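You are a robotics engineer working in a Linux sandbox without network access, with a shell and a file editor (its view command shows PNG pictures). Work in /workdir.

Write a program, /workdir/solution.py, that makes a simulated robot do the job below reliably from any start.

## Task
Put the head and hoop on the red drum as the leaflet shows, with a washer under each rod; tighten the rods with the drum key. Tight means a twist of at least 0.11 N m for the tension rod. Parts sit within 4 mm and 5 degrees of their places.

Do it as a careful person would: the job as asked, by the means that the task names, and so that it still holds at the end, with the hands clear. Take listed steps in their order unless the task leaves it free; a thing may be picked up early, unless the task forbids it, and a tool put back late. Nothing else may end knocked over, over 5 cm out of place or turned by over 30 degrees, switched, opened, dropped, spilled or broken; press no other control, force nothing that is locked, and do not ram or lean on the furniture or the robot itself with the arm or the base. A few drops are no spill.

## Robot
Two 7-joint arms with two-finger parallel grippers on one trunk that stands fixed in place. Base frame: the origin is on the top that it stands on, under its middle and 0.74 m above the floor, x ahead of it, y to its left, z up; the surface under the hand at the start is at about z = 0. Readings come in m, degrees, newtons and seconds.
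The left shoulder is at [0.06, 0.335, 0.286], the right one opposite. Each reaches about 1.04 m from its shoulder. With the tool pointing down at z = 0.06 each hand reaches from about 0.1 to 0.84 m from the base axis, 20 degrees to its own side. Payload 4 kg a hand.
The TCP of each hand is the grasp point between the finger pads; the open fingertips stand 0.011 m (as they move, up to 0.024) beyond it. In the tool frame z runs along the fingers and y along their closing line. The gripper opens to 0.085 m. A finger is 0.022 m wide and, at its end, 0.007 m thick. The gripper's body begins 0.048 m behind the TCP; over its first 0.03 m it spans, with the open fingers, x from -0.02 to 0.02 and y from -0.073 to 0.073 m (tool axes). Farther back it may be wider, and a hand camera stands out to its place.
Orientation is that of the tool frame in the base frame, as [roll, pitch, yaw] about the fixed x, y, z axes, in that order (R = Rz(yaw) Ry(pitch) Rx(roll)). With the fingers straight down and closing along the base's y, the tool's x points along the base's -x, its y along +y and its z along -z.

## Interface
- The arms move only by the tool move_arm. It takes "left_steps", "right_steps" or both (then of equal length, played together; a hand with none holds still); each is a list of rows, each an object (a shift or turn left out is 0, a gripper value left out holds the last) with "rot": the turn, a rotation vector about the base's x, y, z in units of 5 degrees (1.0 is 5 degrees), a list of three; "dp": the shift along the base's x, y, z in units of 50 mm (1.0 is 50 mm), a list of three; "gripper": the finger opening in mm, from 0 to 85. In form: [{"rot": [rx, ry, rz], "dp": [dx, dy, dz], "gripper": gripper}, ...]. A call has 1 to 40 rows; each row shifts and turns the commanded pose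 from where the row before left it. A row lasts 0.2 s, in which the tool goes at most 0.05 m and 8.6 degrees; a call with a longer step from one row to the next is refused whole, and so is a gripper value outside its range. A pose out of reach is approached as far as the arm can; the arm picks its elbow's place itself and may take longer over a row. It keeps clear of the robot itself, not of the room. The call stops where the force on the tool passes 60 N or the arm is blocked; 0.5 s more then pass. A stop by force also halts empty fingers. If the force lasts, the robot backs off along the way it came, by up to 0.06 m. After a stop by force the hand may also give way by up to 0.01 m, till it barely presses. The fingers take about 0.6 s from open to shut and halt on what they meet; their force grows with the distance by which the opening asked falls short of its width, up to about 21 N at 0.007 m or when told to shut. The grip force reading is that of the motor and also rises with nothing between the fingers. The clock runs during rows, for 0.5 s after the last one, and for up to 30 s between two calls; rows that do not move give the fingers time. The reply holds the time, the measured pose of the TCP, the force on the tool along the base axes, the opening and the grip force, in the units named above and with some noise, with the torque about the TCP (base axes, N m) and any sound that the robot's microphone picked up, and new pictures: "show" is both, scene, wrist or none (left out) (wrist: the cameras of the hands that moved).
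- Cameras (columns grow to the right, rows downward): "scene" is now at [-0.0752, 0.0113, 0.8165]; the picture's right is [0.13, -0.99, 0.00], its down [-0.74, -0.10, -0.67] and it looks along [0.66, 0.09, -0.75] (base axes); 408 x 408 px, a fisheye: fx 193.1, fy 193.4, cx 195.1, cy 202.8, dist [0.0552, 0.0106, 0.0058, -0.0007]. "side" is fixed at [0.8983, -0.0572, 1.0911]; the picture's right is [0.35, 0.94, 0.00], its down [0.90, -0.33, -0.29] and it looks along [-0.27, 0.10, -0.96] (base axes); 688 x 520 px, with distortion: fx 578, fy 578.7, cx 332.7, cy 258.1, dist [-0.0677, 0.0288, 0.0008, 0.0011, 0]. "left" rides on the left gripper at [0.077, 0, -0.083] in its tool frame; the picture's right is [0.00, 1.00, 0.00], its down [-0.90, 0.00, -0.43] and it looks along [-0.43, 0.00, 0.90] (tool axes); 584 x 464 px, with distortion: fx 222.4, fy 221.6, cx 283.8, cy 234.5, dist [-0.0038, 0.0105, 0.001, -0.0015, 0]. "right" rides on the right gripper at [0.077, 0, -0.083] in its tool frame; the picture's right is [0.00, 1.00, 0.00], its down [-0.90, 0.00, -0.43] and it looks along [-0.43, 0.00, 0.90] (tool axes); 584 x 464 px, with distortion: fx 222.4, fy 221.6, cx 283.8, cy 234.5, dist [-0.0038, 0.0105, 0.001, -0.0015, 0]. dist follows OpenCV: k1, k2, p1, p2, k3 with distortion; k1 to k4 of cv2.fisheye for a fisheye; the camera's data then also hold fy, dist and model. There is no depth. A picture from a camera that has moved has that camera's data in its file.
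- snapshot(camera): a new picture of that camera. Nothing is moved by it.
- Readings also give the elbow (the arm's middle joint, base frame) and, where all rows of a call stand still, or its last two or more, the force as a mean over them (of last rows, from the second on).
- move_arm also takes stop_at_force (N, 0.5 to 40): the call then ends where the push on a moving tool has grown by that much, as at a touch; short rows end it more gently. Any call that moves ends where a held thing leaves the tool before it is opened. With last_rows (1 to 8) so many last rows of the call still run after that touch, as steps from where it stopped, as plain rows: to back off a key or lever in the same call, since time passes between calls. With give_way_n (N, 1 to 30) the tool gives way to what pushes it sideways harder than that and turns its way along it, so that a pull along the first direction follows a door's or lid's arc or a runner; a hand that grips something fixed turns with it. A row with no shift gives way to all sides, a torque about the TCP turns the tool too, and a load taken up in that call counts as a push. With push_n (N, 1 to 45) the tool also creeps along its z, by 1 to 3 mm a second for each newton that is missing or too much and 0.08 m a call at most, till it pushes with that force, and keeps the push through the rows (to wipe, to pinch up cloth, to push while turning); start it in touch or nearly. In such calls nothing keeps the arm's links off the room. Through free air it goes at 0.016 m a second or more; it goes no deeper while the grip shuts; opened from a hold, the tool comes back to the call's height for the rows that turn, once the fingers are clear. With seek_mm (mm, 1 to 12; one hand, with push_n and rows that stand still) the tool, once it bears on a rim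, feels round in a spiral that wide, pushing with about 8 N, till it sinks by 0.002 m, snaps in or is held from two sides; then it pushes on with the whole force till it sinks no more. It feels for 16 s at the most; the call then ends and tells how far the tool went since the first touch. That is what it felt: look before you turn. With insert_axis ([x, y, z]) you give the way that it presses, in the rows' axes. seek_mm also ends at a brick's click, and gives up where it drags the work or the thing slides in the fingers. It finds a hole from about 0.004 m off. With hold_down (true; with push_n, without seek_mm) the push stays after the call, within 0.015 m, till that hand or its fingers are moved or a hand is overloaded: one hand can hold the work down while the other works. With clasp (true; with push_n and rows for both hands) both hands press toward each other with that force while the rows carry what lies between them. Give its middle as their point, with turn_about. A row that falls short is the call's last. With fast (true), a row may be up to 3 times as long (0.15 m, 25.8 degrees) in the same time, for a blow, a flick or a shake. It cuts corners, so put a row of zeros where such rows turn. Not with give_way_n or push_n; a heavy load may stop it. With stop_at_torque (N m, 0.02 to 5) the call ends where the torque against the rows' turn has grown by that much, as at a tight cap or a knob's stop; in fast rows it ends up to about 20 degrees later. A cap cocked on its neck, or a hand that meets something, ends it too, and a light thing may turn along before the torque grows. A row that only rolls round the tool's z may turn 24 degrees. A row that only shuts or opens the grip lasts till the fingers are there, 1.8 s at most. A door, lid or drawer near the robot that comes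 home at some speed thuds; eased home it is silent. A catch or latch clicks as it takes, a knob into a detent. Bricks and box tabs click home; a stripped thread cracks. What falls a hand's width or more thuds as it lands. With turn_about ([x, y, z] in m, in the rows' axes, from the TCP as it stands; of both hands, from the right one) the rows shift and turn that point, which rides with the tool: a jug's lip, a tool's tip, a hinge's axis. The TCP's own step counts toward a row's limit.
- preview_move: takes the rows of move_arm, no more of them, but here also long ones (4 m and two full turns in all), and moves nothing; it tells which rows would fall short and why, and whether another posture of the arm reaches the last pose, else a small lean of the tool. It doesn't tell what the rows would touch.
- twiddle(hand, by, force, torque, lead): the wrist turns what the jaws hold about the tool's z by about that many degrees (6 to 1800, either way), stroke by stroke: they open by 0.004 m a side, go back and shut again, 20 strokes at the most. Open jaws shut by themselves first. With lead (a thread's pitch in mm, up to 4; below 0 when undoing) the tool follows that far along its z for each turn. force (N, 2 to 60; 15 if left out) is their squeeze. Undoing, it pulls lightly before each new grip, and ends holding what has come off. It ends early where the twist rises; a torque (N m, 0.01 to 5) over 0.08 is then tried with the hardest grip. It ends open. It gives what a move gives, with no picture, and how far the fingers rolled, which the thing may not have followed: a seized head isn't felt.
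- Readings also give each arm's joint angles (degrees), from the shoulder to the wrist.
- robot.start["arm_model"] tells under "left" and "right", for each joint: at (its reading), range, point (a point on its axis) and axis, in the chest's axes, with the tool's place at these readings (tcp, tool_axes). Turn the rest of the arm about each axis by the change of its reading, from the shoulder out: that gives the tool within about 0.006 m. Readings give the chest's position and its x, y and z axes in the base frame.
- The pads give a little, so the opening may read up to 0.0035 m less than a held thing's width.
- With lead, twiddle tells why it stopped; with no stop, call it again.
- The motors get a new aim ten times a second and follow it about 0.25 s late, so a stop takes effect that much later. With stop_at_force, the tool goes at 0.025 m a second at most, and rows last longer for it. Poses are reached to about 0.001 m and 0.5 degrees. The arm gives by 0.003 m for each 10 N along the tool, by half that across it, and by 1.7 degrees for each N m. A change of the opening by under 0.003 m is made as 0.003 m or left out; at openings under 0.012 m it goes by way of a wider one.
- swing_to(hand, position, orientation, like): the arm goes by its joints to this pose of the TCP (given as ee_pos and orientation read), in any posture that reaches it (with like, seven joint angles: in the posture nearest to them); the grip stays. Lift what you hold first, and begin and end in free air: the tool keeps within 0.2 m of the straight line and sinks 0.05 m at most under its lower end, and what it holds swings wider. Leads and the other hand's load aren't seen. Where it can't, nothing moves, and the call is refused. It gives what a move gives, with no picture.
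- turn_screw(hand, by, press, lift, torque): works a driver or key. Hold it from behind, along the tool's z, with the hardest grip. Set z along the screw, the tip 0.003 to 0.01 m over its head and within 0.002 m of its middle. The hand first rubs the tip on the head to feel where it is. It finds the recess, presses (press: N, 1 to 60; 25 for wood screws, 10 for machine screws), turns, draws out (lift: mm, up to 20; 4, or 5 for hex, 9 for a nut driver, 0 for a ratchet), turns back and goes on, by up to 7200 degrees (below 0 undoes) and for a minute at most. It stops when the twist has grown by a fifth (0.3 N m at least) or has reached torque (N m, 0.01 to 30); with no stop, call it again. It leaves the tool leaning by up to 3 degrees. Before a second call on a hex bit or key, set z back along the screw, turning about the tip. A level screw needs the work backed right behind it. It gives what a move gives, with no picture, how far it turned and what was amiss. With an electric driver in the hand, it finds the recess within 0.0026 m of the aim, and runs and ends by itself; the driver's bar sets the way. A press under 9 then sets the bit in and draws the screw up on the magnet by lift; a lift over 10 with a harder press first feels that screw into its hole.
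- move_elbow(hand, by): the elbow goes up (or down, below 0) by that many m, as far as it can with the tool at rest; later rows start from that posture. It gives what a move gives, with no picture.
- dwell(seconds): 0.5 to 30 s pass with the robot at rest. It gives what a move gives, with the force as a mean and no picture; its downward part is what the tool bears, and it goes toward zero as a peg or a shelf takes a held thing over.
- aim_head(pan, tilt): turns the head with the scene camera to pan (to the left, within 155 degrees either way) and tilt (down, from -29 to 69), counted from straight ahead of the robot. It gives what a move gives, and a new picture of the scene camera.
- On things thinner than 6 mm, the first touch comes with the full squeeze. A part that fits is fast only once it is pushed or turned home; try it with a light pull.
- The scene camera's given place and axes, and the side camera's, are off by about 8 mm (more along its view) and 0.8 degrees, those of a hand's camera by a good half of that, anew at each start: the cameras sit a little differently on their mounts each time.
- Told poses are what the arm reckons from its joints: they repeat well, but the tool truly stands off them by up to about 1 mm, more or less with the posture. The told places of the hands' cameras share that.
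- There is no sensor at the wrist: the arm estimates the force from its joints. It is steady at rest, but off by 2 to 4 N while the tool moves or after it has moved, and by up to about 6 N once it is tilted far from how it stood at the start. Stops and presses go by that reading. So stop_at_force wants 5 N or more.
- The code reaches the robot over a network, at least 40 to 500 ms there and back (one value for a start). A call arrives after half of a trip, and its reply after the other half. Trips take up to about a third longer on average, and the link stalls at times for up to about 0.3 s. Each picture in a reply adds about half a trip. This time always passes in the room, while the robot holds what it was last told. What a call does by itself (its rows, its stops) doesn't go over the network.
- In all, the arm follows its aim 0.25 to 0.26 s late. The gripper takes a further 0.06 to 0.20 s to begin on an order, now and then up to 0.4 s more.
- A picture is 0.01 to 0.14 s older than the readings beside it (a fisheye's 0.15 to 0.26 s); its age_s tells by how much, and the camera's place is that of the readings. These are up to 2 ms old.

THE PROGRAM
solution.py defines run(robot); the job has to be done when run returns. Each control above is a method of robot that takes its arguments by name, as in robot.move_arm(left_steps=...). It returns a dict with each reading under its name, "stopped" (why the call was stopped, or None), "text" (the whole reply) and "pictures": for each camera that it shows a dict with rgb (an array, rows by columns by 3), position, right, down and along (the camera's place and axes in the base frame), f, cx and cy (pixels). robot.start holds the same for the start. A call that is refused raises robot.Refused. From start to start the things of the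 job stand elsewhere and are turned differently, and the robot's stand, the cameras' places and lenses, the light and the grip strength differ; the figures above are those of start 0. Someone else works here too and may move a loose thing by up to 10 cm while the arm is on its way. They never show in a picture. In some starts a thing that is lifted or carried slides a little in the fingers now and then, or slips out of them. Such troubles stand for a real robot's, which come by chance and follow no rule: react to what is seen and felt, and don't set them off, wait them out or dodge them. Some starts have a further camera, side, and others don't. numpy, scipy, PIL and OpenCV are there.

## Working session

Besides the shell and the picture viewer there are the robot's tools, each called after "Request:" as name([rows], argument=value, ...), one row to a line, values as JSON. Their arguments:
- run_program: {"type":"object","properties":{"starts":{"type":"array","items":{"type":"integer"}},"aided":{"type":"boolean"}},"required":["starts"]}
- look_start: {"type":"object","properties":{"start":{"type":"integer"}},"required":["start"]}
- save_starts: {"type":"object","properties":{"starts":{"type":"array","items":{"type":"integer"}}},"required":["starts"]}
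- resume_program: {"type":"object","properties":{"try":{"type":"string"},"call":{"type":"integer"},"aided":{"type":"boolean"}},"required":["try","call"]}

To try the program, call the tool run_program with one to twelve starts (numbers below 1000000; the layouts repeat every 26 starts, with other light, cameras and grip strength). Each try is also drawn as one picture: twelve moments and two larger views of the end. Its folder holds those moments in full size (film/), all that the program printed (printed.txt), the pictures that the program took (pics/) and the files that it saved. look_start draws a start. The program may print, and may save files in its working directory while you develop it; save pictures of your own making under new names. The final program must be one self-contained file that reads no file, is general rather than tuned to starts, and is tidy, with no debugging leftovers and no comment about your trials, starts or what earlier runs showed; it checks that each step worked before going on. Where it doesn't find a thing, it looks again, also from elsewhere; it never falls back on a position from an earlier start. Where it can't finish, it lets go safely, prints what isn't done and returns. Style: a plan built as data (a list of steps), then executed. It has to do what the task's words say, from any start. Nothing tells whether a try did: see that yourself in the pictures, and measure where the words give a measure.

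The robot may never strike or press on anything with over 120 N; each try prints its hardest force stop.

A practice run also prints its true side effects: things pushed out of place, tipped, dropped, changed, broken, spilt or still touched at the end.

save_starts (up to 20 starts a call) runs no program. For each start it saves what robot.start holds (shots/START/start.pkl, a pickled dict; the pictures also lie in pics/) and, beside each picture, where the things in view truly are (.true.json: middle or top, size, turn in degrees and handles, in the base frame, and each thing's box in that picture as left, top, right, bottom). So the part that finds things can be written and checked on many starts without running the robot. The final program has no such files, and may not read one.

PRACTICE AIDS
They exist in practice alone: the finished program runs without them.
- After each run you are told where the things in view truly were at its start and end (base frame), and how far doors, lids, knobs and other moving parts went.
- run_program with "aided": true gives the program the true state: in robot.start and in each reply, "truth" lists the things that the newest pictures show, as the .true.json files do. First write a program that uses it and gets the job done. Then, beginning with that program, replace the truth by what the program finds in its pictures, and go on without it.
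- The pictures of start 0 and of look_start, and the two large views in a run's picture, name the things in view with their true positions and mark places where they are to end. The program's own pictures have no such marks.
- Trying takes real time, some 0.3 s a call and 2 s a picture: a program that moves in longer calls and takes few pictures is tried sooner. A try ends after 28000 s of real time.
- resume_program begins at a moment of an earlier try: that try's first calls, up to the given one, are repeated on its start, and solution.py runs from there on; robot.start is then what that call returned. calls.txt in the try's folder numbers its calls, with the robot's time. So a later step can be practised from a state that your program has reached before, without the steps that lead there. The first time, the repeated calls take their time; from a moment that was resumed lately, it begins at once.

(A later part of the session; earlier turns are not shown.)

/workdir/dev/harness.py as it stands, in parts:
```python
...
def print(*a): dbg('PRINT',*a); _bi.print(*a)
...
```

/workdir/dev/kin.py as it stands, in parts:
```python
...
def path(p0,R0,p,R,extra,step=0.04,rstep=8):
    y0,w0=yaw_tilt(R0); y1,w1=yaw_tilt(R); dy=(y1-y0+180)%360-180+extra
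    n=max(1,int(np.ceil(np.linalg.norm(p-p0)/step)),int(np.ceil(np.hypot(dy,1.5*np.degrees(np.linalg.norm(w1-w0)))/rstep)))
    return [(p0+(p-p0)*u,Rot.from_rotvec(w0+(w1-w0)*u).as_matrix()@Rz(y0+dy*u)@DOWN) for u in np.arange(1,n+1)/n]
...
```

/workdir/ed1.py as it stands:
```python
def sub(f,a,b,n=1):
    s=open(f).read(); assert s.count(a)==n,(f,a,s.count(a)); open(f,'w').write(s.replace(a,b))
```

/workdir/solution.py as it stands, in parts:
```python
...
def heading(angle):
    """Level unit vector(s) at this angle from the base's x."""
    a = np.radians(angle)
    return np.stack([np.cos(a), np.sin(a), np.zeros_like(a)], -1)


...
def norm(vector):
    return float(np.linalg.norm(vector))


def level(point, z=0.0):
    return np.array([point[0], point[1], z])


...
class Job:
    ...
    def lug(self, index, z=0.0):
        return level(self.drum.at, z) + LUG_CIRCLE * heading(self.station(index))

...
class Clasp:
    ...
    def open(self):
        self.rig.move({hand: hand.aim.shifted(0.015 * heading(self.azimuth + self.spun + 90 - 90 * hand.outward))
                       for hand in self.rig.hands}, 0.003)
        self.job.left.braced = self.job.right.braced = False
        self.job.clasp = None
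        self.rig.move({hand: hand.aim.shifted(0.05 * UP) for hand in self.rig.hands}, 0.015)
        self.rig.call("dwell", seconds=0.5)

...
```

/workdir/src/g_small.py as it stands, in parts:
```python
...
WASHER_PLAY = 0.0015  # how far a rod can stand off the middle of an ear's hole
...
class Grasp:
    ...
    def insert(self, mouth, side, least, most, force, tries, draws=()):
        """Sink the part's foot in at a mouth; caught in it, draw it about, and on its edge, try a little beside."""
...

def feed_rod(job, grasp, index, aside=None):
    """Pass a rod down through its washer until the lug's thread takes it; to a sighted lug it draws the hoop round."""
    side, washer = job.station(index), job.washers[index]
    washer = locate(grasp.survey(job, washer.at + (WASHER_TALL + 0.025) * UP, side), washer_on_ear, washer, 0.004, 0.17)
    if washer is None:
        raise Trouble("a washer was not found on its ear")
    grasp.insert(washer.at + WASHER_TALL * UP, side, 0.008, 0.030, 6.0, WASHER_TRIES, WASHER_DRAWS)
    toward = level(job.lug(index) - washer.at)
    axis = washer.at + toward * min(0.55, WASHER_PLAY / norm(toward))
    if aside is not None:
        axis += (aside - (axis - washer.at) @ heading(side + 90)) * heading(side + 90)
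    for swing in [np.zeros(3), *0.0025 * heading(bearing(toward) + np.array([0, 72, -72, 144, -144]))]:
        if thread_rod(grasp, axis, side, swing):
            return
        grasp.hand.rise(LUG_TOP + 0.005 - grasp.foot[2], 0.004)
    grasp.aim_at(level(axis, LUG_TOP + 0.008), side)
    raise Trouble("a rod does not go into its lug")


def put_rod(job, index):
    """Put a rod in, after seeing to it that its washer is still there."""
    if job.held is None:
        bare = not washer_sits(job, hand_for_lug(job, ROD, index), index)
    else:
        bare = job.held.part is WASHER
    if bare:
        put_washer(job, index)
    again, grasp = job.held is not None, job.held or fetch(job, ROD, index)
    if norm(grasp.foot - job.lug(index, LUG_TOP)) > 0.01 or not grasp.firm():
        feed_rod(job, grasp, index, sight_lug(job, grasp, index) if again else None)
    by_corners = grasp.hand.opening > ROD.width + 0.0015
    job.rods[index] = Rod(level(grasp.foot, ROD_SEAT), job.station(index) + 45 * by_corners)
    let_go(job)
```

Request:
resume_program(try="077_start108", call=248, aided=true)

```text
start 108: the program ran to its end; ended at 475 s after 20 calls; force stops 0; side effects: none; picture: runs/082_start108/film.png
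truly, at the start (base frame, m): drum shell middle [0.458, -0.027, 0.05], turned -130.0 degrees; drum head middle [0.51, -0.295, 0.069], turned 90.0 degrees; drum hoop middle [0.539, 0.334, 0.015], turned -98.0 degrees; sleeved washer middle [0.644, -0.17, 0.033], turned 90.0 degrees; sleeved washer middle [0.644, -0.132, 0.033], turned 90.0 degrees; sleeved washer middle [0.644, -0.094, 0.033], turned 90.0 degrees; sleeved washer middle [0.644, -0.056, 0.033], turned 90.0 degrees; tension rod middle [0.644, -0.018, 0.03], turned 90.0 degrees; tension rod middle [0.644, 0.02, 0.03], turned 90.0 degrees; tension rod middle [0.644, 0.058, 0.03], turned 90.0 degrees; tension rod middle [0.644, 0.096, 0.03], turned 90.0 degrees; drum key middle [0.644, 0.145, 0.05], turned -180.0 degrees; leaflet middle [0.188, 0.048, 0.133], turned 85.0 degrees
truly, at the end (base frame, m): drum shell middle [0.458, -0.028, 0.05], turned -130.0 degrees; drum head middle [0.457, -0.028, 0.093], turned 92.0 degrees; drum hoop middle [0.458, -0.028, 0.098], turned -130.0 degrees; sleeved washer middle [0.58, -0.016, 0.097], turned 102.0 degrees; sleeved washer middle [0.337, -0.04, 0.097], turned -85.0 degrees; sleeved washer middle [0.47, -0.15, 0.097], turned -91.0 degrees; tension rod middle [0.58, -0.017, 0.09], turned 96.0 degrees; tension rod middle [0.337, -0.04, 0.09], turned -84.0 degrees; tension rod middle [0.47, -0.15, 0.09], turned 5.0 degrees; microphone barrel middle [0.29, -0.63, 0.052], turned -90.0 degrees; leaflet middle [0.188, 0.048, 0.133], turned 85.0 degrees; microphone body middle [0.32, -0.73, 0.024], turned -90.0 degrees
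```

Request:
resume_program(try="077_start116", call=193, aided=true)

```text
start 116: the program ran to its end; ended at 412 s after 24 calls; force stops 0; side effects: tom rod0 is still touched; picture: runs/083_start116/film.png
truly, at the start (base frame, m): drum shell middle [0.516, -0.043, 0.05], turned 109.0 degrees; drum head middle [0.56, -0.295, 0.069], turned 90.0 degrees; drum hoop middle [0.525, 0.253, 0.015], turned -172.0 degrees; sleeved washer middle [0.694, -0.17, 0.033], turned 90.0 degrees; sleeved washer middle [0.694, -0.132, 0.033], turned 90.0 degrees; sleeved washer middle [0.694, -0.094, 0.033], turned 90.0 degrees; sleeved washer middle [0.694, -0.056, 0.033], turned 90.0 degrees; tension rod middle [0.694, -0.018, 0.03], turned 90.0 degrees; tension rod middle [0.694, 0.02, 0.03], turned 90.0 degrees; tension rod middle [0.694, 0.058, 0.03], turned 90.0 degrees; tension rod middle [0.694, 0.096, 0.03], turned 90.0 degrees; leaflet middle [0.207, -0.041, 0.133], turned 95.0 degrees; drum key middle [0.694, 0.145, 0.05], turned -180.0 degrees; yellow patch lead middle [0.415, 0.532, 0.004]; yellow patch plug middle [0.276, 0.508, 0.008], turned -90.0 degrees
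truly, at the end (base frame, m): drum shell middle [0.516, -0.043, 0.05], turned 109.0 degrees; drum head middle [0.516, -0.043, 0.093], turned 89.0 degrees; drum hoop middle [0.515, -0.044, 0.098], turned -162.0 degrees; sleeved washer middle [0.57, 0.065, 0.097], turned 153.0 degrees; sleeved washer middle [0.46, -0.152, 0.097], turned -26.0 degrees; sleeved washer middle [0.624, -0.098, 0.097], turned 63.0 degrees; tension rod middle [0.569, 0.065, 0.098], turned 154.0 degrees; tension rod middle [0.694, 0.02, 0.03], turned 90.0 degrees; tension rod middle [0.694, 0.058, 0.03], turned 90.0 degrees; tension rod middle [0.694, 0.096, 0.03], turned 90.0 degrees; drum key middle [0.694, 0.145, 0.05], turned -180.0 degrees; yellow patch lead middle [0.415, 0.532, 0.004]; yellow patch plug middle [0.276, 0.508, 0.008], turned -90.0 degrees; yellow patch plug middle [0.276, 0.556, 0.008], turned -90.0 degrees; green patch lead middle [0.415, 0.625, 0.004]; green patch plug middle [0.276, 0.601, 0.008], turned -90.0 degrees
```

```bash
cd /workdir; cp final_077.py solution.py; cut -c1-230 runs/082_start108/out.txt; echo; cut -c1-230 runs/083_start116/out.txt
```

```text
  #1 t=451.7 11 l [500.5, -176.5, 161.7] [-180.0, -9.8, -109.9] F[-0.6, -1.1, -1.5] Tz0.05 w5.3 q7=44.0 
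  #2 view 0 left
   = washer_on_ear [466.8, -147.2, 94.0] d(rad,tan)=[-2.9, -2.3] match 0.41 view 0
   = sight_lug 0.0015
  #3 t=454.8 11 l [464.8, -125.0, 204.0] [179.9, -9.7, -85.4] F[-1.2, 0.5, 0.1] Tz0.17 w5.3 q7=14.0 
  #4 view 1 left
  #5 t=456.2 3 l [466.2, -146.1, 203.3] [179.9, -9.8, -85.4] F[-0.7, -0.5, -0.2] Tz0.05 w5.3 q7=14.1 
  #6 view 2 left
   = washer_on_ear [467.8, -149.2, 94.0] d(rad,tan)=[2.1, 0.8] match 0.52 view 2
  #7 t=457.8 4 l [468.2, -148.4, 186.5] [179.9, -9.7, -85.4] F[0.1, 1.3, 0.8] Tz0.15 w5.3 q7=13.8 
  #8 t=460.2 19 l [468.4, -149.3, 176.9] [179.9, -9.8, -85.4] F[-0.3, -0.6, 0.7] Tz0.15 w5.3 q7=13.6 >> stopped in row 9 (left hand): the force on the tool changed by as much as was asked; the commanded pose now li
LOWER foot [468.3, -150.3, 100.0]
   TRUE shell [0.458, -0.028, 0.05] y-130.0 t0; hoop [0.457, -0.028, 0.098] y-130.0 t0; washer [0.469, -0.148, 0.099] y-76.0 t28; rod [0.468, -0.15, 0.13] y5.0 t1;
  #10 t=462.3 7 l [468.3, -148.9, 178.6] [179.9, -9.7, -85.4] F[-0.6, -1.7, -1.7] Tz-0.02 w5.3 q7=13.7 
  #11 t=465.9 15 l [468.2, -148.3, 147.5] [179.8, -9.7, -85.4] F[-1.2, 0.2, -0.5] Tz0.2 w5.3 q7=12.8 
LOWER foot [468.0, -149.2, 70.6]
   TRUE shell [0.458, -0.028, 0.05] y-130.0 t0; hoop [0.457, -0.028, 0.098] y-130.0 t0; washer [0.468, -0.149, 0.097] y-66.0 t0; rod [0.468, -0.149, 0.1] y5.0 t2;
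  #13 t=467.3 3 l [469.7, -148.9, 146.5] [179.8, -9.7, -84.9] F[-2.6, 0.7, -1.4] Tz0.12 w5.3 q7=12.5 
  #14 t=469.0 6 l [469.5, -149.1, 137.1] [179.9, -9.7, -84.9] F[-1.9, 1.1, 1.8] Tz0.18 w5.3 q7=12.1 
  #15 t=470.2 3 l [469.5, -149.1, 137.1] [-179.9, -9.8, -84.8] F[0.7, 0.6, 1.3] Tz0.16 w5.3 q7=11.9 
  #16 t=471.4 3 l [469.6, -149.2, 137.1] [179.8, -9.7, -85.0] F[-4.3, 1.7, 2.1] Tz0.13 w5.3 q7=12.4 
  #17 t=472.2 1 l [469.6, -149.2, 137.1] [179.8, -9.7, -84.9] F[-1.8, 1.1, 1.7] Tz0.18 w5.3 q7=12.2 
THREAD True [[469.3, -149.5, 94.0], 274847.0, [0.0, 0.0, 0.0]] foot [469.4, -150.1, 60.2]
   TRUE shell [0.458, -0.028, 0.05] y-130.0 t0; hoop [0.458, -0.028, 0.098] y-130.0 t0; washer [0.47, -0.15, 0.097] y-91.0 t0; rod [0.47, -0.15, 0.09] y5.0 t0;
  #19 t=473.4 1 l [469.6, -149.2, 134.7] [179.8, -9.7, -84.9] F[-1.8, 1.0, -1.1] Tz0.12 w15.8 q7=12.1 
  #20 t=474.5 3 l [469.9, -149.2, 165.1] [179.9, -9.9, -84.9] F[-1.5, -0.4, -1.7] Tz0.07 w15.8 q7=13.3 
OK

  #1 t=376.2 5 r [571.5, 64.1, 185.5] [179.7, -10.0, 63.7] F[-0.7, -0.2, 0.3] Tz-0.01 w5.2 q7=11.9 
  #2 t=377.6 3 r [571.5, 63.9, 185.9] [179.7, -10.0, 63.7] F[-1.4, -0.8, -0.7] Tz-0.03 w5.2 q7=11.9 
  #3 t=378.9 3 r [570.6, 64.0, 186.1] [179.7, -10.0, 63.7] F[0.6, 0.4, -0.7] Tz0.06 w5.2 q7=11.9 
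  #4 t=380.9 19 r [571.3, 63.3, 180.0] [179.7, -10.0, 63.7] F[0.6, -1.0, 1.0] Tz0.05 w5.2 q7=11.9 >> stopped in row 6 (right hand): the force on the tool changed by as much as was asked; the commanded pose now l
LOWER foot [572.2, 64.3, 103.2]
   TRUE shell [0.516, -0.043, 0.05] y109.0 t0; hoop [0.516, -0.043, 0.098] y-162.0 t0; washer [0.571, 0.066, 0.097] y153.0 t0; rod [0.572, 0.063, 0.132] y154.0 t1;
  #6 t=382.2 1 r [570.8, 63.8, 187.1] [179.7, -10.0, 63.7] F[0.9, -0.5, -0.8] Tz0.02 w5.2 q7=12.0 
  #7 t=383.6 3 r [572.0, 65.5, 185.2] [-179.8, -9.8, 63.6] F[0.9, -0.3, -0.1] Tz0.12 w5.2 q7=12.3 
  #8 t=388.2 19 r [572.2, 65.6, 149.0] [-179.8, -9.8, 63.6] F[0.4, 0.1, 0.2] Tz0.07 w5.2 q7=11.5 
LOWER foot [572.4, 66.6, 72.1]
   TRUE shell [0.516, -0.043, 0.05] y109.0 t0; hoop [0.516, -0.043, 0.098] y-162.0 t0; washer [0.572, 0.065, 0.097] y153.0 t0; rod [0.572, 0.065, 0.102] y154.0 t1;
  #10 t=389.9 3 r [574.7, 61.8, 149.6] [-179.7, -10.0, 63.6] F[0.3, 0.8, -0.3] Tz0.06 w5.2 q7=12.1 
  #11 t=391.3 3 r [575.9, 61.2, 148.9] [-179.8, -9.9, 63.6] F[0.0, 0.7, -0.3] Tz0.1 w5.2 q7=12.2 
  #12 t=392.7 3 r [575.2, 62.3, 148.7] [-179.8, -9.8, 63.6] F[0.8, 0.1, -0.2] Tz-0.04 w5.2 q7=12.0 
   TRUE shell [0.516, -0.043, 0.05] y109.0 t0; hoop [0.517, -0.045, 0.098] y-164.0 t0; washer [0.575, 0.062, 0.097] y151.0 t0; rod [0.575, 0.062, 0.101] y154.0 t1;
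  #14 t=395.1 6 r [574.8, 62.0, 209.2] [-179.8, -9.9, 63.6] F[0.1, -0.9, -1.1] Tz-0.03 w5.2 q7=13.7 
  #15 t=398.1 11 r [557.3, 106.2, 161.7] [-179.7, -10.0, 38.6] F[-0.1, 0.9, 0.1] Tz-0.06 w5.2 q7=-17.0 
  #16 view 0 right
   = washer_on_ear [574.8, 62.9, 94.0] d(rad,tan)=[-2.0, -6.0] match 0.63 view 0
   = sight_lug 0.0065
  #17 t=401.5 11 r [563.8, 41.8, 203.4] [-179.8, -9.8, 63.7] F[0.7, -0.3, 0.4] Tz0.06 w5.2 q7=13.6 
  #18 view 1 right
  #19 t=403.3 3 r [572.9, 61.6, 203.4] [-179.8, -9.8, 63.7] F[0.1, 0.3, 0.9] Tz0.1 w5.2 q7=13.6 
  #20 view 2 right
   = washer_on_ear [574.8, 63.2, 94.0] d(rad,tan)=[0.2, 0.1] match 0.48 view 2
  #21 t=405.3 4 r [574.9, 62.4, 186.7] [-179.8, -9.8, 63.7] F[0.7, 0.2, 0.0] Tz0.07 w5.2 q7=13.4 
  #22 t=409.9 19 r [575.7, 62.2, 148.0] [-179.8, -9.8, 63.7] F[-0.1, -1.0, -0.8] Tz0.01 w5.2 q7=11.9 
LOWER foot [575.9, 63.2, 71.1]
   TRUE shell [0.516, -0.043, 0.05] y109.0 t0; hoop [0.517, -0.045, 0.098] y-164.0 t0; washer [0.575, 0.062, 0.097] y152.0 t0; rod [0.575, 0.062, 0.1] y154.0 t1;
  #24 t=411.6 3 r [568.6, 65.3, 145.9] [-179.9, -9.8, 63.7] F[1.5, -0.8, -0.6] Tz0.08 w5.2 q7=11.0 
FAIL _MOST[0] or _time.time()-_T0>_LONGEST[0]: raise RuntimeError('harness limit')
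                                                          ^^^^^^^^^^^^^^^^^^^^^^^^^^^^^^^^^^^
RuntimeError: harness limit
```

```bash
cd /workdir; cat > /tmp/e4.py <<'E'
import sys; sys.path.insert(0,'/workdir')
from ed1 import sub
f='/workdir/src/g_small.py'
sub(f,'''    toward = level(job.lug(index) - washer.at)
    axis = washer.at + toward * min(0.55, WASHER_PLAY / norm(toward))
    if aside is not None:
        axis += (aside - (axis - washer.at) @ heading(side + 90)) * heading(side + 90)
''','''    drawn = washer.at + aside * heading(side + 90)
    toward = level(job.lug(index) - drawn)
    axis = drawn + toward * min(0.55, WASHER_PLAY / norm(toward))
''')
sub(f,'''def feed_rod(job, grasp, index, aside=None):
    """Pass a rod down through its washer until the lug's thread takes it; to a sighted lug it draws the hoop round."""''','''def feed_rod(job, grasp, index, aside):
    """Pass a rod through its washer, draw the hoop round with it by `aside`, and go on down until the lug's thread takes it."""''')
sub(f,'if again else None)','if again else 0.0)')
E
python3 /tmp/e4.py && ./mk.sh && python3 -m py_compile solution.py && python3 unused.py; cp solution.py cand_084.py; rm -rf src_084; cp -r src src_084; diff final_077.py solution.py; grep -n "dbg\|_pk\|open(" solution.py; awk 'length>135' solution.py | wc -l
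```

```text
unused ['run']
rod_shape ['eye']
bare_ear ['eye']
rack_end ['eye']
model ['view']
attrs []
undefined set()
long []
1180a1181
> WASHER_DRAWS = (0, 180, 90, -90)  # the headings, from outward, in which a rod's tip draws a cocked washer
1196a1198,1203
> def lug_shape(eye):
>     """A lug about its mouth, without the edge that lies behind the ear."""
>     return np.vstack([arc(LUG_RADIUS, 0.0, 24, bearing(eye) - 130, bearing(eye) + 130), arc(LUG_MOUTH, 0.0, 16),
>                       *(segment(top - 0.03 * UP, top, 14) for top in 0.0076 * heading(bearing(eye) + np.array([90, -90])))])
> 
> 
1317,1318c1324,1330
<     def insert(self, mouth, side, least, most, force, tries):
<         """Sink the part's foot in at a mouth; where it meets the edge, lift it and try a little beside."""
---
>     def draw(self, toward):
>         """Lift the foot just off what it bears on, and move it a little to one side and back."""
>         rest = self.hand.aim.shifted(0.001 * UP)
>         self.hand.rig.play({self.hand: [rest] * 2 + [rest.shifted(0.004 * heading(toward))] * 3 + [rest] * 2})
> 
>     def insert(self, mouth, side, least, most, force, tries, draws=()):
>         """Sink the part's foot in at a mouth; caught in it, draw it about, and on its edge, try a little beside."""
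1321c1333,1338
<             if self.lower(mouth[2] - most, force) < mouth[2] - least:
---
>             depth = mouth[2] - self.lower(mouth[2] - most, force)
>             for toward in draws:
>                 if 0.001 < depth <= least:
>                     self.draw(side + toward)
>                     depth = mouth[2] - self.lower(mouth[2] - most, force)
>             if depth > least:
1456,1457c1473,1486
< def feed_rod(job, grasp, index):
<     """Pass a rod down through its washer until the lug's thread takes it."""
---
> def sight_lug(job, grasp, index):
>     """Look past a held rod and under the ear; give how far along the hoop the lug lies from the washer."""
>     side, seat = job.station(index), job.lug(index, EAR_SEAT)
>     view = job.alone(grasp.hand).look_from(grasp.pose(seat + turn(side * UP) @ (0.03, 0.028, -0.009), side - 25))
>     grasp.check()
>     washer = job.washers[index] = locate([view], washer_on_ear, Spot(seat, side), 0.008, 0.17) or job.washers[index]
>     under = level(washer.at, LUG_TOP)
>     lug, = search([view], lug_shape(view.eye - under), under + grid((0.0015, 0.0), (0.003, 0.009), 0.0005) @ turn(side * UP).T, 0.7)
>     job.drum.yaw += wrap(bearing(lug - job.drum.at) - side)
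>     return (lug - under) @ heading(side + 90)
> 
> 
> def feed_rod(job, grasp, index, aside):
>     """Pass a rod through its washer, draw the hoop round with it by `aside`, and go on down until the lug's thread takes it."""
1462,1464c1491,1494
<     grasp.insert(washer.at + WASHER_TALL * UP, side, 0.008, 0.030, 6.0, WASHER_TRIES)
<     toward = level(job.lug(index) - washer.at)
<     axis = washer.at + toward * min(0.55, WASHER_PLAY / norm(toward))
---
>     grasp.insert(washer.at + WASHER_TALL * UP, side, 0.008, 0.030, 6.0, WASHER_TRIES, WASHER_DRAWS)
>     drawn = washer.at + aside * heading(side + 90)
>     toward = level(job.lug(index) - drawn)
>     axis = drawn + toward * min(0.55, WASHER_PLAY / norm(toward))
1469c1499
<     grasp.aim_at(level(washer.at, LUG_TOP + 0.008), side)
---
>     grasp.aim_at(level(axis, LUG_TOP + 0.008), side)
1481c1511
<     grasp = job.held or fetch(job, ROD, index)
---
>     again, grasp = job.held is not None, job.held or fetch(job, ROD, index)
1483c1513
<         feed_rod(job, grasp, index)
---
>         feed_rod(job, grasp, index, sight_lug(job, grasp, index) if again else 0.0)
1008:    def open(self):
1019:        self.open()
1066:    clasp.open()
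1130:    clasp.open()
2
```

Request:
run_program(starts=[117,118,119,120,121,122,123,124,125,126], aided=false)

```text
start 117: the program ran to its end; ended at 1192 s after 598 calls; force stops 0; side effects: none; picture: runs/084_start117/film.png
truly, at the start (base frame, m): drum shell middle [0.502, -0.019, 0.05], turned 83.0 degrees; drum head middle [0.56, -0.295, 0.069], turned 90.0 degrees; drum hoop middle [0.521, 0.366, 0.015], turned -173.0 degrees; sleeved washer middle [0.694, -0.17, 0.033], turned 90.0 degrees; sleeved washer middle [0.694, -0.132, 0.033], turned 90.0 degrees; sleeved washer middle [0.694, -0.094, 0.033], turned 90.0 degrees; sleeved washer middle [0.694, -0.056, 0.033], turned 90.0 degrees; tension rod middle [0.694, -0.018, 0.03], turned 90.0 degrees; tension rod middle [0.694, 0.02, 0.03], turned 90.0 degrees; tension rod middle [0.694, 0.058, 0.03], turned 90.0 degrees; tension rod middle [0.694, 0.096, 0.03], turned 90.0 degrees; leaflet middle [0.227, -0.021, 0.133], turned 81.0 degrees; drum key middle [0.694, 0.145, 0.05], turned -180.0 degrees
truly, at the end (base frame, m): drum shell middle [0.501, -0.018, 0.05], turned 82.0 degrees; drum head middle [0.501, -0.018, 0.093], turned 89.0 degrees; drum hoop middle [0.501, -0.018, 0.098], turned 172.0 degrees; sleeved washer middle [0.598, 0.056, 0.097], turned 129.0 degrees; sleeved washer middle [0.427, 0.079, 0.097], turned -144.0 degrees; sleeved washer middle [0.404, -0.092, 0.097], turned -51.0 degrees; sleeved washer middle [0.575, -0.115, 0.097], turned -54.0 degrees; tension rod middle [0.598, 0.056, 0.083], turned 62.0 degrees; tension rod middle [0.427, 0.078, 0.083], turned 175.0 degrees; tension rod middle [0.404, -0.093, 0.083], turned -102.0 degrees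; tension rod middle [0.575, -0.115, 0.083], turned -18.0 degrees; yellow patch lead middle [0.415, 0.532, 0.004]; microphone barrel middle [0.34, -0.63, 0.052], turned -90.0 degrees; yellow patch plug middle [0.276, 0.508, 0.008], turned -90.0 degrees; yellow patch plug middle [0.276, 0.556, 0.008], turned -90.0 degrees; green patch lead middle [0.415, 0.625, 0.004]
The drum is assembled.

start 118: the program ran to its end; ended at 1182 s after 604 calls; force stops 0; side effects: none; picture: runs/084_start118/film.png
truly, at the start (base frame, m): drum shell middle [0.502, 0.027, 0.05], turned 63.0 degrees; drum head middle [0.56, -0.295, 0.069], turned 90.0 degrees; drum hoop middle [0.559, 0.332, 0.015], turned 176.0 degrees; sleeved washer middle [0.694, -0.17, 0.033], turned 90.0 degrees; sleeved washer middle [0.694, -0.132, 0.033], turned 90.0 degrees; sleeved washer middle [0.694, -0.094, 0.033], turned 90.0 degrees; sleeved washer middle [0.694, -0.056, 0.033], turned 90.0 degrees; tension rod middle [0.694, -0.018, 0.03], turned 90.0 degrees; tension rod middle [0.694, 0.02, 0.03], turned 90.0 degrees; tension rod middle [0.694, 0.058, 0.03], turned 90.0 degrees; tension rod middle [0.694, 0.096, 0.03], turned 90.0 degrees; leaflet middle [0.227, -0.042, 0.133], turned 92.0 degrees; drum key middle [0.694, 0.145, 0.05], turned -180.0 degrees
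truly, at the end (base frame, m): drum shell middle [0.501, 0.029, 0.05], turned 62.0 degrees; drum head middle [0.501, 0.029, 0.093], turned 89.0 degrees; drum hoop middle [0.501, 0.03, 0.098], turned -118.0 degrees; sleeved washer middle [0.618, 0.065, 0.097], turned 106.0 degrees; sleeved washer middle [0.465, 0.146, 0.097], turned -165.0 degrees; sleeved washer middle [0.385, -0.007, 0.097], turned -74.0 degrees; sleeved washer middle [0.537, -0.087, 0.097], turned -74.0 degrees; tension rod middle [0.618, 0.065, 0.083], turned 59.0 degrees; tension rod middle [0.465, 0.145, 0.083], turned 150.0 degrees; tension rod middle [0.385, -0.007, 0.083], turned -123.0 degrees; tension rod middle [0.537, -0.088, 0.083], turned -31.0 degrees; yellow patch lead middle [0.415, 0.532, 0.004]; microphone barrel middle [0.34, -0.63, 0.052], turned -90.0 degrees; yellow patch plug middle [0.276, 0.508, 0.008], turned -90.0 degrees; yellow patch plug middle [0.276, 0.556, 0.008], turned -90.0 degrees; green patch lead middle [0.415, 0.625, 0.004]
The drum is assembled.

start 119: the program ran to its end; ended at 1205 s after 598 calls; force stops 0; side effects: none; picture: runs/084_start119/film.png
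truly, at the start (base frame, m): drum shell middle [0.519, 0.046, 0.05], turned 63.0 degrees; drum head middle [0.56, -0.295, 0.069], turned 90.0 degrees; drum hoop middle [0.618, 0.333, 0.015], turned -15.0 degrees; sleeved washer middle [0.694, -0.17, 0.033], turned 90.0 degrees; sleeved washer middle [0.694, -0.132, 0.033], turned 90.0 degrees; sleeved washer middle [0.694, -0.094, 0.033], turned 90.0 degrees; sleeved washer middle [0.694, -0.056, 0.033], turned 90.0 degrees; tension rod middle [0.694, -0.018, 0.03], turned 90.0 degrees; tension rod middle [0.694, 0.02, 0.03], turned 90.0 degrees; tension rod middle [0.694, 0.058, 0.03], turned 90.0 degrees; tension rod middle [0.694, 0.096, 0.03], turned 90.0 degrees; drum key middle [0.694, 0.145, 0.05], turned -180.0 degrees; leaflet middle [0.244, -0.056, 0.133], turned 82.0 degrees; yellow patch lead middle [0.415, 0.532, 0.004]
truly, at the end (base frame, m): drum shell middle [0.518, 0.045, 0.05], turned 63.0 degrees; drum head middle [0.517, 0.045, 0.093], turned 89.0 degrees; drum hoop middle [0.517, 0.045, 0.098], turned -27.0 degrees; sleeved washer middle [0.634, 0.083, 0.097], turned 108.0 degrees; sleeved washer middle [0.48, 0.161, 0.097], turned -162.0 degrees; sleeved washer middle [0.402, 0.008, 0.097], turned -71.0 degrees; sleeved washer middle [0.554, -0.071, 0.097], turned -73.0 degrees; tension rod middle [0.634, 0.082, 0.083], turned 59.0 degrees; tension rod middle [0.48, 0.161, 0.083], turned 158.0 degrees; tension rod middle [0.401, 0.008, 0.083], turned -120.0 degrees; tension rod middle [0.555, -0.071, 0.083], turned -37.0 degrees; yellow patch lead middle [0.415, 0.532, 0.004]; microphone barrel middle [0.34, -0.63, 0.052], turned -90.0 degrees; yellow patch plug middle [0.276, 0.508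, 0.008], turned -90.0 degrees; yellow patch plug middle [0.276, 0.556, 0.008], turned -90.0 degrees; green patch lead middle [0.415, 0.625, 0.004]
The drum is assembled.

start 120: the program ran to its end; ended at 1281 s after 620 calls; force stops 0; side effects: none; picture: runs/084_start120/film.png
truly, at the start (base frame, m): drum shell middle [0.522, 0.025, 0.05], turned 104.0 degrees; drum head middle [0.56, -0.295, 0.069], turned 90.0 degrees; drum hoop middle [0.494, 0.31, 0.015], turned -13.0 degrees; sleeved washer middle [0.694, -0.17, 0.033], turned 90.0 degrees; sleeved washer middle [0.694, -0.132, 0.033], turned 90.0 degrees; sleeved washer middle [0.694, -0.094, 0.033], turned 90.0 degrees; sleeved washer middle [0.694, -0.056, 0.033], turned 90.0 degrees; tension rod middle [0.694, -0.018, 0.03], turned 90.0 degrees; tension rod middle [0.694, 0.02, 0.03], turned 90.0 degrees; tension rod middle [0.694, 0.058, 0.03], turned 90.0 degrees; tension rod middle [0.694, 0.096, 0.03], turned 90.0 degrees; leaflet middle [0.216, 0.0, 0.133], turned 83.0 degrees; drum key middle [0.694, 0.145, 0.05], turned -180.0 degrees
truly, at the end (base frame, m): drum shell middle [0.52, 0.025, 0.05], turned 104.0 degrees; drum head middle [0.52, 0.024, 0.093], turned 91.0 degrees; drum hoop middle [0.52, 0.025, 0.098], turned 14.0 degrees; sleeved washer middle [0.583, 0.129, 0.097], turned 150.0 degrees; sleeved washer middle [0.416, 0.088, 0.097], turned -121.0 degrees; sleeved washer middle [0.457, -0.079, 0.097], turned -33.0 degrees; sleeved washer middle [0.625, -0.038, 0.097], turned -53.0 degrees; tension rod middle [0.584, 0.129, 0.083], turned 99.0 degrees; tension rod middle [0.416, 0.088, 0.083], turned -163.0 degrees; tension rod middle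 [0.457, -0.08, 0.083], turned -83.0 degrees; tension rod middle [0.625, -0.039, 0.083], turned 5.0 degrees; yellow patch lead middle [0.415, 0.532, 0.004]; microphone barrel middle [0.34, -0.63, 0.052], turned -90.0 degrees; yellow patch plug middle [0.276, 0.508, 0.008], turned -90.0 degrees; yellow patch plug middle [0.276, 0.556, 0.008], turned -90.0 degrees; green patch lead middle [0.415, 0.625, 0.004]
put rod 3 into its lug: a part slipped from the fingers
The drum is assembled.

start 121: the program ran to its end; ended at 1287 s after 567 calls; force stops 0; side effects: none; picture: runs/084_start121/film.png
truly, at the start (base frame, m): drum shell middle [0.488, -0.042, 0.05], turned 174.0 degrees; drum head middle [0.56, -0.295, 0.069], turned 90.0 degrees; drum hoop middle [0.517, 0.357, 0.015], turned -5.0 degrees; sleeved washer middle [0.694, -0.17, 0.033], turned 90.0 degrees; sleeved washer middle [0.694, -0.132, 0.033], turned 90.0 degrees; sleeved washer middle [0.694, -0.094, 0.033], turned 90.0 degrees; sleeved washer middle [0.694, -0.056, 0.033], turned 90.0 degrees; tension rod middle [0.694, -0.018, 0.03], turned 90.0 degrees; tension rod middle [0.694, 0.02, 0.03], turned 90.0 degrees; tension rod middle [0.694, 0.058, 0.03], turned 90.0 degrees; tension rod middle [0.694, 0.096, 0.03], turned 90.0 degrees; leaflet middle [0.236, -0.01, 0.133], turned 83.0 degrees; drum key middle [0.694, 0.145, 0.05], turned -180.0 degrees
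truly, at the end (base frame, m): drum shell middle [0.488, -0.042, 0.05], turned 174.0 degrees; drum head middle [0.489, -0.042, 0.093], turned 75.0 degrees; drum hoop middle [0.488, -0.041, 0.098], turned -6.0 degrees; sleeved washer middle [0.577, -0.112, 0.007], turned 23.0 degrees; sleeved washer middle [0.694, -0.132, 0.033], turned 90.0 degrees; sleeved washer middle [0.694, -0.094, 0.033], turned 90.0 degrees; sleeved washer middle [0.694, -0.056, 0.033], turned 90.0 degrees; tension rod middle [0.694, -0.018, 0.03], turned 90.0 degrees; tension rod middle [0.694, 0.02, 0.03], turned 90.0 degrees; tension rod middle [0.694, 0.058, 0.03], turned 90.0 degrees; tension rod middle [0.694, 0.096, 0.03], turned 90.0 degrees; yellow patch lead middle [0.415, 0.532, 0.004]; microphone barrel middle [0.34, -0.63, 0.052], turned -90.0 degrees; yellow patch plug middle [0.276, 0.508, 0.008], turned -90.0 degrees; green patch lead middle [0.415, 0.625, 0.004]; yellow patch plug middle [0.276, 0.556, 0.008], turned -90.0 degrees
put washer 1 on its ear: a part slipped from the fingers
put washer 1 on its ear: a loose part is not in the fingers
put washer 1 on its ear: a loose part is not in the fingers
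put washer 1 on its ear: the washer was not found
put washer 1 on its ear: the washer was not found
put washer 1 on its ear: the washer was not found
Not done: put washer 1 on its ear; put washer 2 on its ear; put washer 3 on its ear; put washer 4 on its ear; put rod 1 into its lug; put rod 2 into its lug; put rod 3 into its lug; put rod 4 into its lug; run rod 1 down; run rod 2 down; run rod 3 down; run rod 4 down; tighten rod 4; tighten rod 2; tighten rod 1; tighten rod 3; put the key back; move the hands clear

start 122: the program ran to its end; ended at 1327 s after 643 calls; force stops 0; side effects: none; picture: runs/084_start122/film.png
truly, at the start (base frame, m): drum shell middle [0.524, -0.066, 0.05], turned -178.0 degrees; drum head middle [0.56, -0.295, 0.069], turned 90.0 degrees; drum hoop middle [0.554, 0.322, 0.015], turned -155.0 degrees; sleeved washer middle [0.694, -0.17, 0.033], turned 90.0 degrees; sleeved washer middle [0.694, -0.132, 0.033], turned 90.0 degrees; sleeved washer middle [0.694, -0.094, 0.033], turned 90.0 degrees; sleeved washer middle [0.694, -0.056, 0.033], turned 90.0 degrees; tension rod middle [0.694, -0.018, 0.03], turned 90.0 degrees; tension rod middle [0.694, 0.02, 0.03], turned 90.0 degrees; tension rod middle [0.694, 0.058, 0.03], turned 90.0 degrees; tension rod middle [0.694, 0.096, 0.03], turned 90.0 degrees; leaflet middle [0.221, -0.022, 0.133], turned 102.0 degrees
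truly, at the end (base frame, m): drum shell middle [0.525, -0.065, 0.05], turned -178.0 degrees; drum head middle [0.524, -0.064, 0.093], turned 75.0 degrees; drum hoop middle [0.525, -0.064, 0.098], turned -178.0 degrees; sleeved washer middle [0.609, 0.023, 0.097], turned 136.0 degrees; sleeved washer middle [0.436, 0.019, 0.097], turned -136.0 degrees; sleeved washer middle [0.441, -0.154, 0.097], turned -45.0 degrees; sleeved washer middle [0.614, -0.149, 0.097], turned 45.0 degrees; tension rod middle [0.608, 0.023, 0.083], turned 87.0 degrees; tension rod middle [0.436, 0.018, 0.083], turned -176.0 degrees; tension rod middle [0.441, -0.154, 0.083], turned -92.0 degrees; tension rod middle [0.613, -0.149, 0.083], turned -17.0 degrees; yellow patch lead middle [0.415, 0.532, 0.004]; microphone barrel middle [0.34, -0.63, 0.052], turned -90.0 degrees; yellow patch plug middle [0.276, 0.508, 0.008], turned -90.0 degrees; yellow patch plug middle [0.276, 0.556, 0.008], turned -90.0 degrees; green patch lead middle [0.415, 0.625, 0.004]
The drum is assembled.

start 123: the program ran to its end; ended at 1360 s after 626 calls; force stops 0; side effects: none; picture: runs/084_start123/film.png
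truly, at the start (base frame, m): drum shell middle [0.522, 0.005, 0.05], turned -165.0 degrees; drum head middle [0.56, -0.295, 0.069], turned 90.0 degrees; drum hoop middle [0.551, 0.362, 0.015], turned 178.0 degrees; sleeved washer middle [0.694, -0.17, 0.033], turned 90.0 degrees; sleeved washer middle [0.694, -0.132, 0.033], turned 90.0 degrees; sleeved washer middle [0.694, -0.094, 0.033], turned 90.0 degrees; sleeved washer middle [0.694, -0.056, 0.033], turned 90.0 degrees; tension rod middle [0.694, -0.018, 0.03], turned 90.0 degrees; tension rod middle [0.694, 0.02, 0.03], turned 90.0 degrees; tension rod middle [0.694, 0.058, 0.03], turned 90.0 degrees; tension rod middle [0.694, 0.096, 0.03], turned 90.0 degrees; leaflet middle [0.211, 0.016, 0.133], turned 95.0 degrees; drum key middle [0.694, 0.145, 0.05], turned -180.0 degrees
truly, at the end (base frame, m): drum shell middle [0.521, 0.005, 0.05], turned -166.0 degrees; drum head middle [0.52, 0.004, 0.093], turned 90.0 degrees; drum hoop middle [0.521, 0.005, 0.098], turned -166.0 degrees; sleeved washer middle [0.583, 0.11, 0.097], turned 147.0 degrees; sleeved washer middle [0.416, 0.068, 0.097], turned -123.0 degrees; sleeved washer middle [0.458, -0.099, 0.097], turned -25.0 degrees; sleeved washer middle [0.625, -0.057, 0.097], turned 58.0 degrees; tension rod middle [0.583, 0.11, 0.083], turned 100.0 degrees; tension rod middle [0.416, 0.068, 0.083], turned -153.0 degrees; tension rod middle [0.458, -0.099, 0.083], turned -73.0 degrees; tension rod middle [0.625, -0.057, 0.083], turned 4.0 degrees; yellow patch lead middle [0.415, 0.532, 0.004]; microphone barrel middle [0.34, -0.63, 0.052], turned -90.0 degrees; yellow patch plug middle [0.276, 0.508, 0.008], turned -90.0 degrees; yellow patch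 plug middle [0.276, 0.556, 0.008], turned -90.0 degrees; green patch lead middle [0.415, 0.625, 0.004]
The drum is assembled.

start 124: the program ran to its end; ended at 1538 s after 698 calls; force stops 0; side effects: none; picture: runs/084_start124/film.png
truly, at the start (base frame, m): drum shell middle [0.491, 0.076, 0.05], turned 171.0 degrees; drum head middle [0.56, -0.295, 0.069], turned 90.0 degrees; drum hoop middle [0.463, 0.367, 0.015], turned -93.0 degrees; sleeved washer middle [0.694, -0.17, 0.033], turned 90.0 degrees; sleeved washer middle [0.694, -0.132, 0.033], turned 90.0 degrees; sleeved washer middle [0.694, -0.094, 0.033], turned 90.0 degrees; sleeved washer middle [0.694, -0.056, 0.033], turned 90.0 degrees; tension rod middle [0.694, -0.018, 0.03], turned 90.0 degrees; tension rod middle [0.694, 0.02, 0.03], turned 90.0 degrees; tension rod middle [0.694, 0.058, 0.03], turned 90.0 degrees; tension rod middle [0.694, 0.096, 0.03], turned 90.0 degrees; microphone barrel middle [0.34, -0.63, 0.052], turned -90.0 degrees; microphone body middle [0.37, -0.73, 0.024], turned -90.0 degrees; shock washer middle [0.26, -0.74, 0.007], turned -90.0 degrees; yellow patch plug middle [0.276, 0.508, 0.008], turned -90.0 degrees; leaflet middle [0.263, -0.073, 0.133], turned 90.0 degrees
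truly, at the end (base frame, m): drum shell middle [0.49, 0.077, 0.05], turned 171.0 degrees; drum head middle [0.49, 0.077, 0.093], turned 89.0 degrees; drum hoop middle [0.49, 0.078, 0.098], turned -9.0 degrees; sleeved washer middle [0.589, 0.149, 0.097], turned 125.0 degrees; sleeved washer middle [0.419, 0.176, 0.097], turned -100.0 degrees; sleeved washer middle [0.392, 0.006, 0.097], turned -56.0 degrees; sleeved washer middle [0.562, -0.022, 0.097], turned -48.0 degrees; tension rod middle [0.589, 0.148, 0.083], turned 75.0 degrees; tension rod middle [0.419, 0.176, 0.083], turned 172.0 degrees; tension rod middle [0.392, 0.005, 0.083], turned -105.0 degrees; tension rod middle [0.562, -0.022, 0.083], turned -20.0 degrees; yellow patch lead middle [0.415, 0.532, 0.004]; microphone barrel middle [0.34, -0.63, 0.052], turned -90.0 degrees; yellow patch plug middle [0.276, 0.508, 0.008], turned -90.0 degrees; yellow patch plug middle [0.276, 0.556, 0.008], turned -90.0 degrees; green patch lead middle [0.415, 0.625, 0.004]
put washer 2 on its ear: a part slipped from the fingers
The drum is assembled.

start 125: the program ran to its end; ended at 1238 s after 622 calls; force stops 0; side effects: none; picture: runs/084_start125/film.png
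truly, at the start (base frame, m): drum shell middle [0.524, 0.02, 0.05], turned 90.0 degrees; drum head middle [0.56, -0.295, 0.069], turned 90.0 degrees; drum hoop middle [0.485, 0.352, 0.015], turned 5.0 degrees; sleeved washer middle [0.694, -0.17, 0.033], turned 90.0 degrees; sleeved washer middle [0.694, -0.132, 0.033], turned 90.0 degrees; sleeved washer middle [0.694, -0.094, 0.033], turned 90.0 degrees; sleeved washer middle [0.694, -0.056, 0.033], turned 90.0 degrees; tension rod middle [0.694, -0.018, 0.03], turned 90.0 degrees; tension rod middle [0.694, 0.02, 0.03], turned 90.0 degrees; tension rod middle [0.694, 0.058, 0.03], turned 90.0 degrees; tension rod middle [0.694, 0.096, 0.03], turned 90.0 degrees; leaflet middle [0.233, -0.022, 0.133], turned 90.0 degrees; drum key middle [0.694, 0.145, 0.05], turned -180.0 degrees
truly, at the end (base frame, m): drum shell middle [0.522, 0.02, 0.05], turned 90.0 degrees; drum head middle [0.521, 0.02, 0.093], turned 91.0 degrees; drum hoop middle [0.522, 0.021, 0.098], turned 0.0 degrees; sleeved washer middle [0.608, 0.107, 0.097], turned 134.0 degrees; sleeved washer middle [0.436, 0.107, 0.097], turned -142.0 degrees; sleeved washer middle [0.436, -0.066, 0.097], turned -70.0 degrees; sleeved washer middle [0.608, -0.066, 0.097], turned -45.0 degrees; tension rod middle [0.608, 0.107, 0.083], turned 84.0 degrees; tension rod middle [0.436, 0.106, 0.083], turned 177.0 degrees; tension rod middle [0.436, -0.066, 0.083], turned -96.0 degrees; tension rod middle [0.608, -0.066, 0.083], turned -10.0 degrees; yellow patch lead middle [0.415, 0.532, 0.004]; microphone barrel middle [0.34, -0.63, 0.052], turned -90.0 degrees; yellow patch plug middle [0.276, 0.508, 0.008], turned -90.0 degrees; yellow patch plug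 middle [0.276, 0.556, 0.008], turned -90.0 degrees; green patch lead middle [0.415, 0.625, 0.004]
put rod 2 into its lug: a part slipped from the fingers
The drum is assembled.

start 126: the program ran to its end; ended at 1295 s after 598 calls; force stops 0; side effects: none; picture: runs/084_start126/film.png
truly, at the start (base frame, m): drum shell middle [0.513, 0.019, 0.05], turned -66.0 degrees; drum head middle [0.56, -0.295, 0.069], turned 90.0 degrees; drum hoop middle [0.514, 0.329, 0.015], turned -89.0 degrees; sleeved washer middle [0.694, -0.17, 0.033], turned 90.0 degrees; sleeved washer middle [0.694, -0.132, 0.033], turned 90.0 degrees; sleeved washer middle [0.694, -0.094, 0.033], turned 90.0 degrees; sleeved washer middle [0.694, -0.056, 0.033], turned 90.0 degrees; tension rod middle [0.694, -0.018, 0.03], turned 90.0 degrees; tension rod middle [0.694, 0.02, 0.03], turned 90.0 degrees; tension rod middle [0.694, 0.058, 0.03], turned 90.0 degrees; tension rod middle [0.694, 0.096, 0.03], turned 90.0 degrees; leaflet middle [0.243, -0.026, 0.133], turned 94.0 degrees; drum key middle [0.694, 0.145, 0.05], turned -180.0 degrees
truly, at the end (base frame, m): drum shell middle [0.512, 0.02, 0.05], turned -66.0 degrees; drum head middle [0.512, 0.019, 0.093], turned 90.0 degrees; drum hoop middle [0.512, 0.02, 0.098], turned -66.0 degrees; sleeved washer middle [0.556, 0.134, 0.097], turned 156.0 degrees; sleeved washer middle [0.399, 0.063, 0.097], turned -111.0 degrees; sleeved washer middle [0.469, -0.094, 0.097], turned -22.0 degrees; sleeved washer middle [0.626, -0.024, 0.097], turned -22.0 degrees; tension rod middle [0.556, 0.134, 0.083], turned 108.0 degrees; tension rod middle [0.398, 0.063, 0.083], turned -161.0 degrees; tension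 rod middle [0.469, -0.094, 0.083], turned -82.0 degrees; tension rod middle [0.626, -0.024, 0.083], turned 14.0 degrees; yellow patch lead middle [0.415, 0.532, 0.004]; microphone barrel middle [0.34, -0.63, 0.052], turned -90.0 degrees; yellow patch plug middle [0.276, 0.508, 0.008], turned -90.0 degrees; green patch lead middle [0.415, 0.625, 0.004]; yellow patch plug middle [0.276, 0.556, 0.008], turned -90.0 degrees
The drum is assembled.
```

```bash
cd /workdir; cmp solution.py cand_084.py && cmp solution.py runs/084_start126/solution.py && echo same; cp solution.py final_084.py; ls runs/084_start117/film | tr '\n' ' '; python3 - <<'E'
from PIL import Image
im=Image.open('/workdir/runs/084_start117/film.png'); print(im.size)
E
grep -n "def tighten" -B2 -A40 src/h_key.py; grep -n "def return_key" -A22 src/h_key.py; grep -n "TIGHT" src/*.py
```

```text
same
00_0s.png 01_35s.png 02_77s.png 03_124s.png 04_182s.png 05_263s.png 06_417s.png 07_576s.png 08_747s.png 09_876s.png 10_1026s.png 11_1192s.png (1280, 1000)
231-
232-
233:def tighten(job, index):
234-    """Turn a rod on in small steps until it has taken the full twist twice running."""
235-    strokes, last = Strokes(job, index), 0.0
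236-    for _ in range(60):
237-        strokes.turn(TIGHT_STEP, 0.0, rest=3)
238-        twist = strokes.release()
239-        if min(twist, last + 0.04) > TWIST or twist > 1.6 * TWIST:
240-            return strokes.unwind(KEY_GIVE * twist)
241-        last = twist
242-    raise Trouble("a rod turns without getting tight")
243-
244-
245-def return_key(job):
246-    """The key back on its peg, the same way round as it stood."""
247-    home = KEY.home(job)
248-    best = job.nearest(KEY.pose(home.at, 0.0))
249-    if job.held is None:
250-        take_key(job, best)
251-    if best is not job.held.hand:
252-        pass_key(job, best)
253-    lift_key(job)
254-    grasp, side = job.held, home.yaw - job.key_flip
255-    job.alone(best).travel(grasp.pose(home.at + 0.035 * UP, side), CRUISE)
256-    peg = locate([look_past_key(grasp)], rack_end, home)
257-    if peg is None:
258-        raise Trouble("the key's peg was not found")
259-    seat_key(grasp, peg.at, side)
260-    job.key = None
261-    let_go(job, 0.025)
262-    if locate([best.look()], key_shape, peg, 0.003) is None:
263-        raise Trouble("the key does not stand on its peg")
245:def return_key(job):
246-    """The key back on its peg, the same way round as it stood."""
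247-    home = KEY.home(job)
248-    best = job.nearest(KEY.pose(home.at, 0.0))
249-    if job.held is None:
250-        take_key(job, best)
251-    if best is not job.held.hand:
252-        pass_key(job, best)
253-    lift_key(job)
254-    grasp, side = job.held, home.yaw - job.key_flip
255-    job.alone(best).travel(grasp.pose(home.at + 0.035 * UP, side), CRUISE)
256-    peg = locate([look_past_key(grasp)], rack_end, home)
257-    if peg is None:
258-        raise Trouble("the key's peg was not found")
259-    seat_key(grasp, peg.at, side)
260-    job.key = None
261-    let_go(job, 0.025)
262-    if locate([best.look()], key_shape, peg, 0.003) is None:
263-        raise Trouble("the key does not stand on its peg")
src/h_key.py:12:RUN_IN, TIGHT_STEP = 2130.0, 8.0  # the turn that leaves a collar just over its washer, and the steps after it
src/h_key.py:237:        strokes.turn(TIGHT_STEP, 0.0, rest=3)
```

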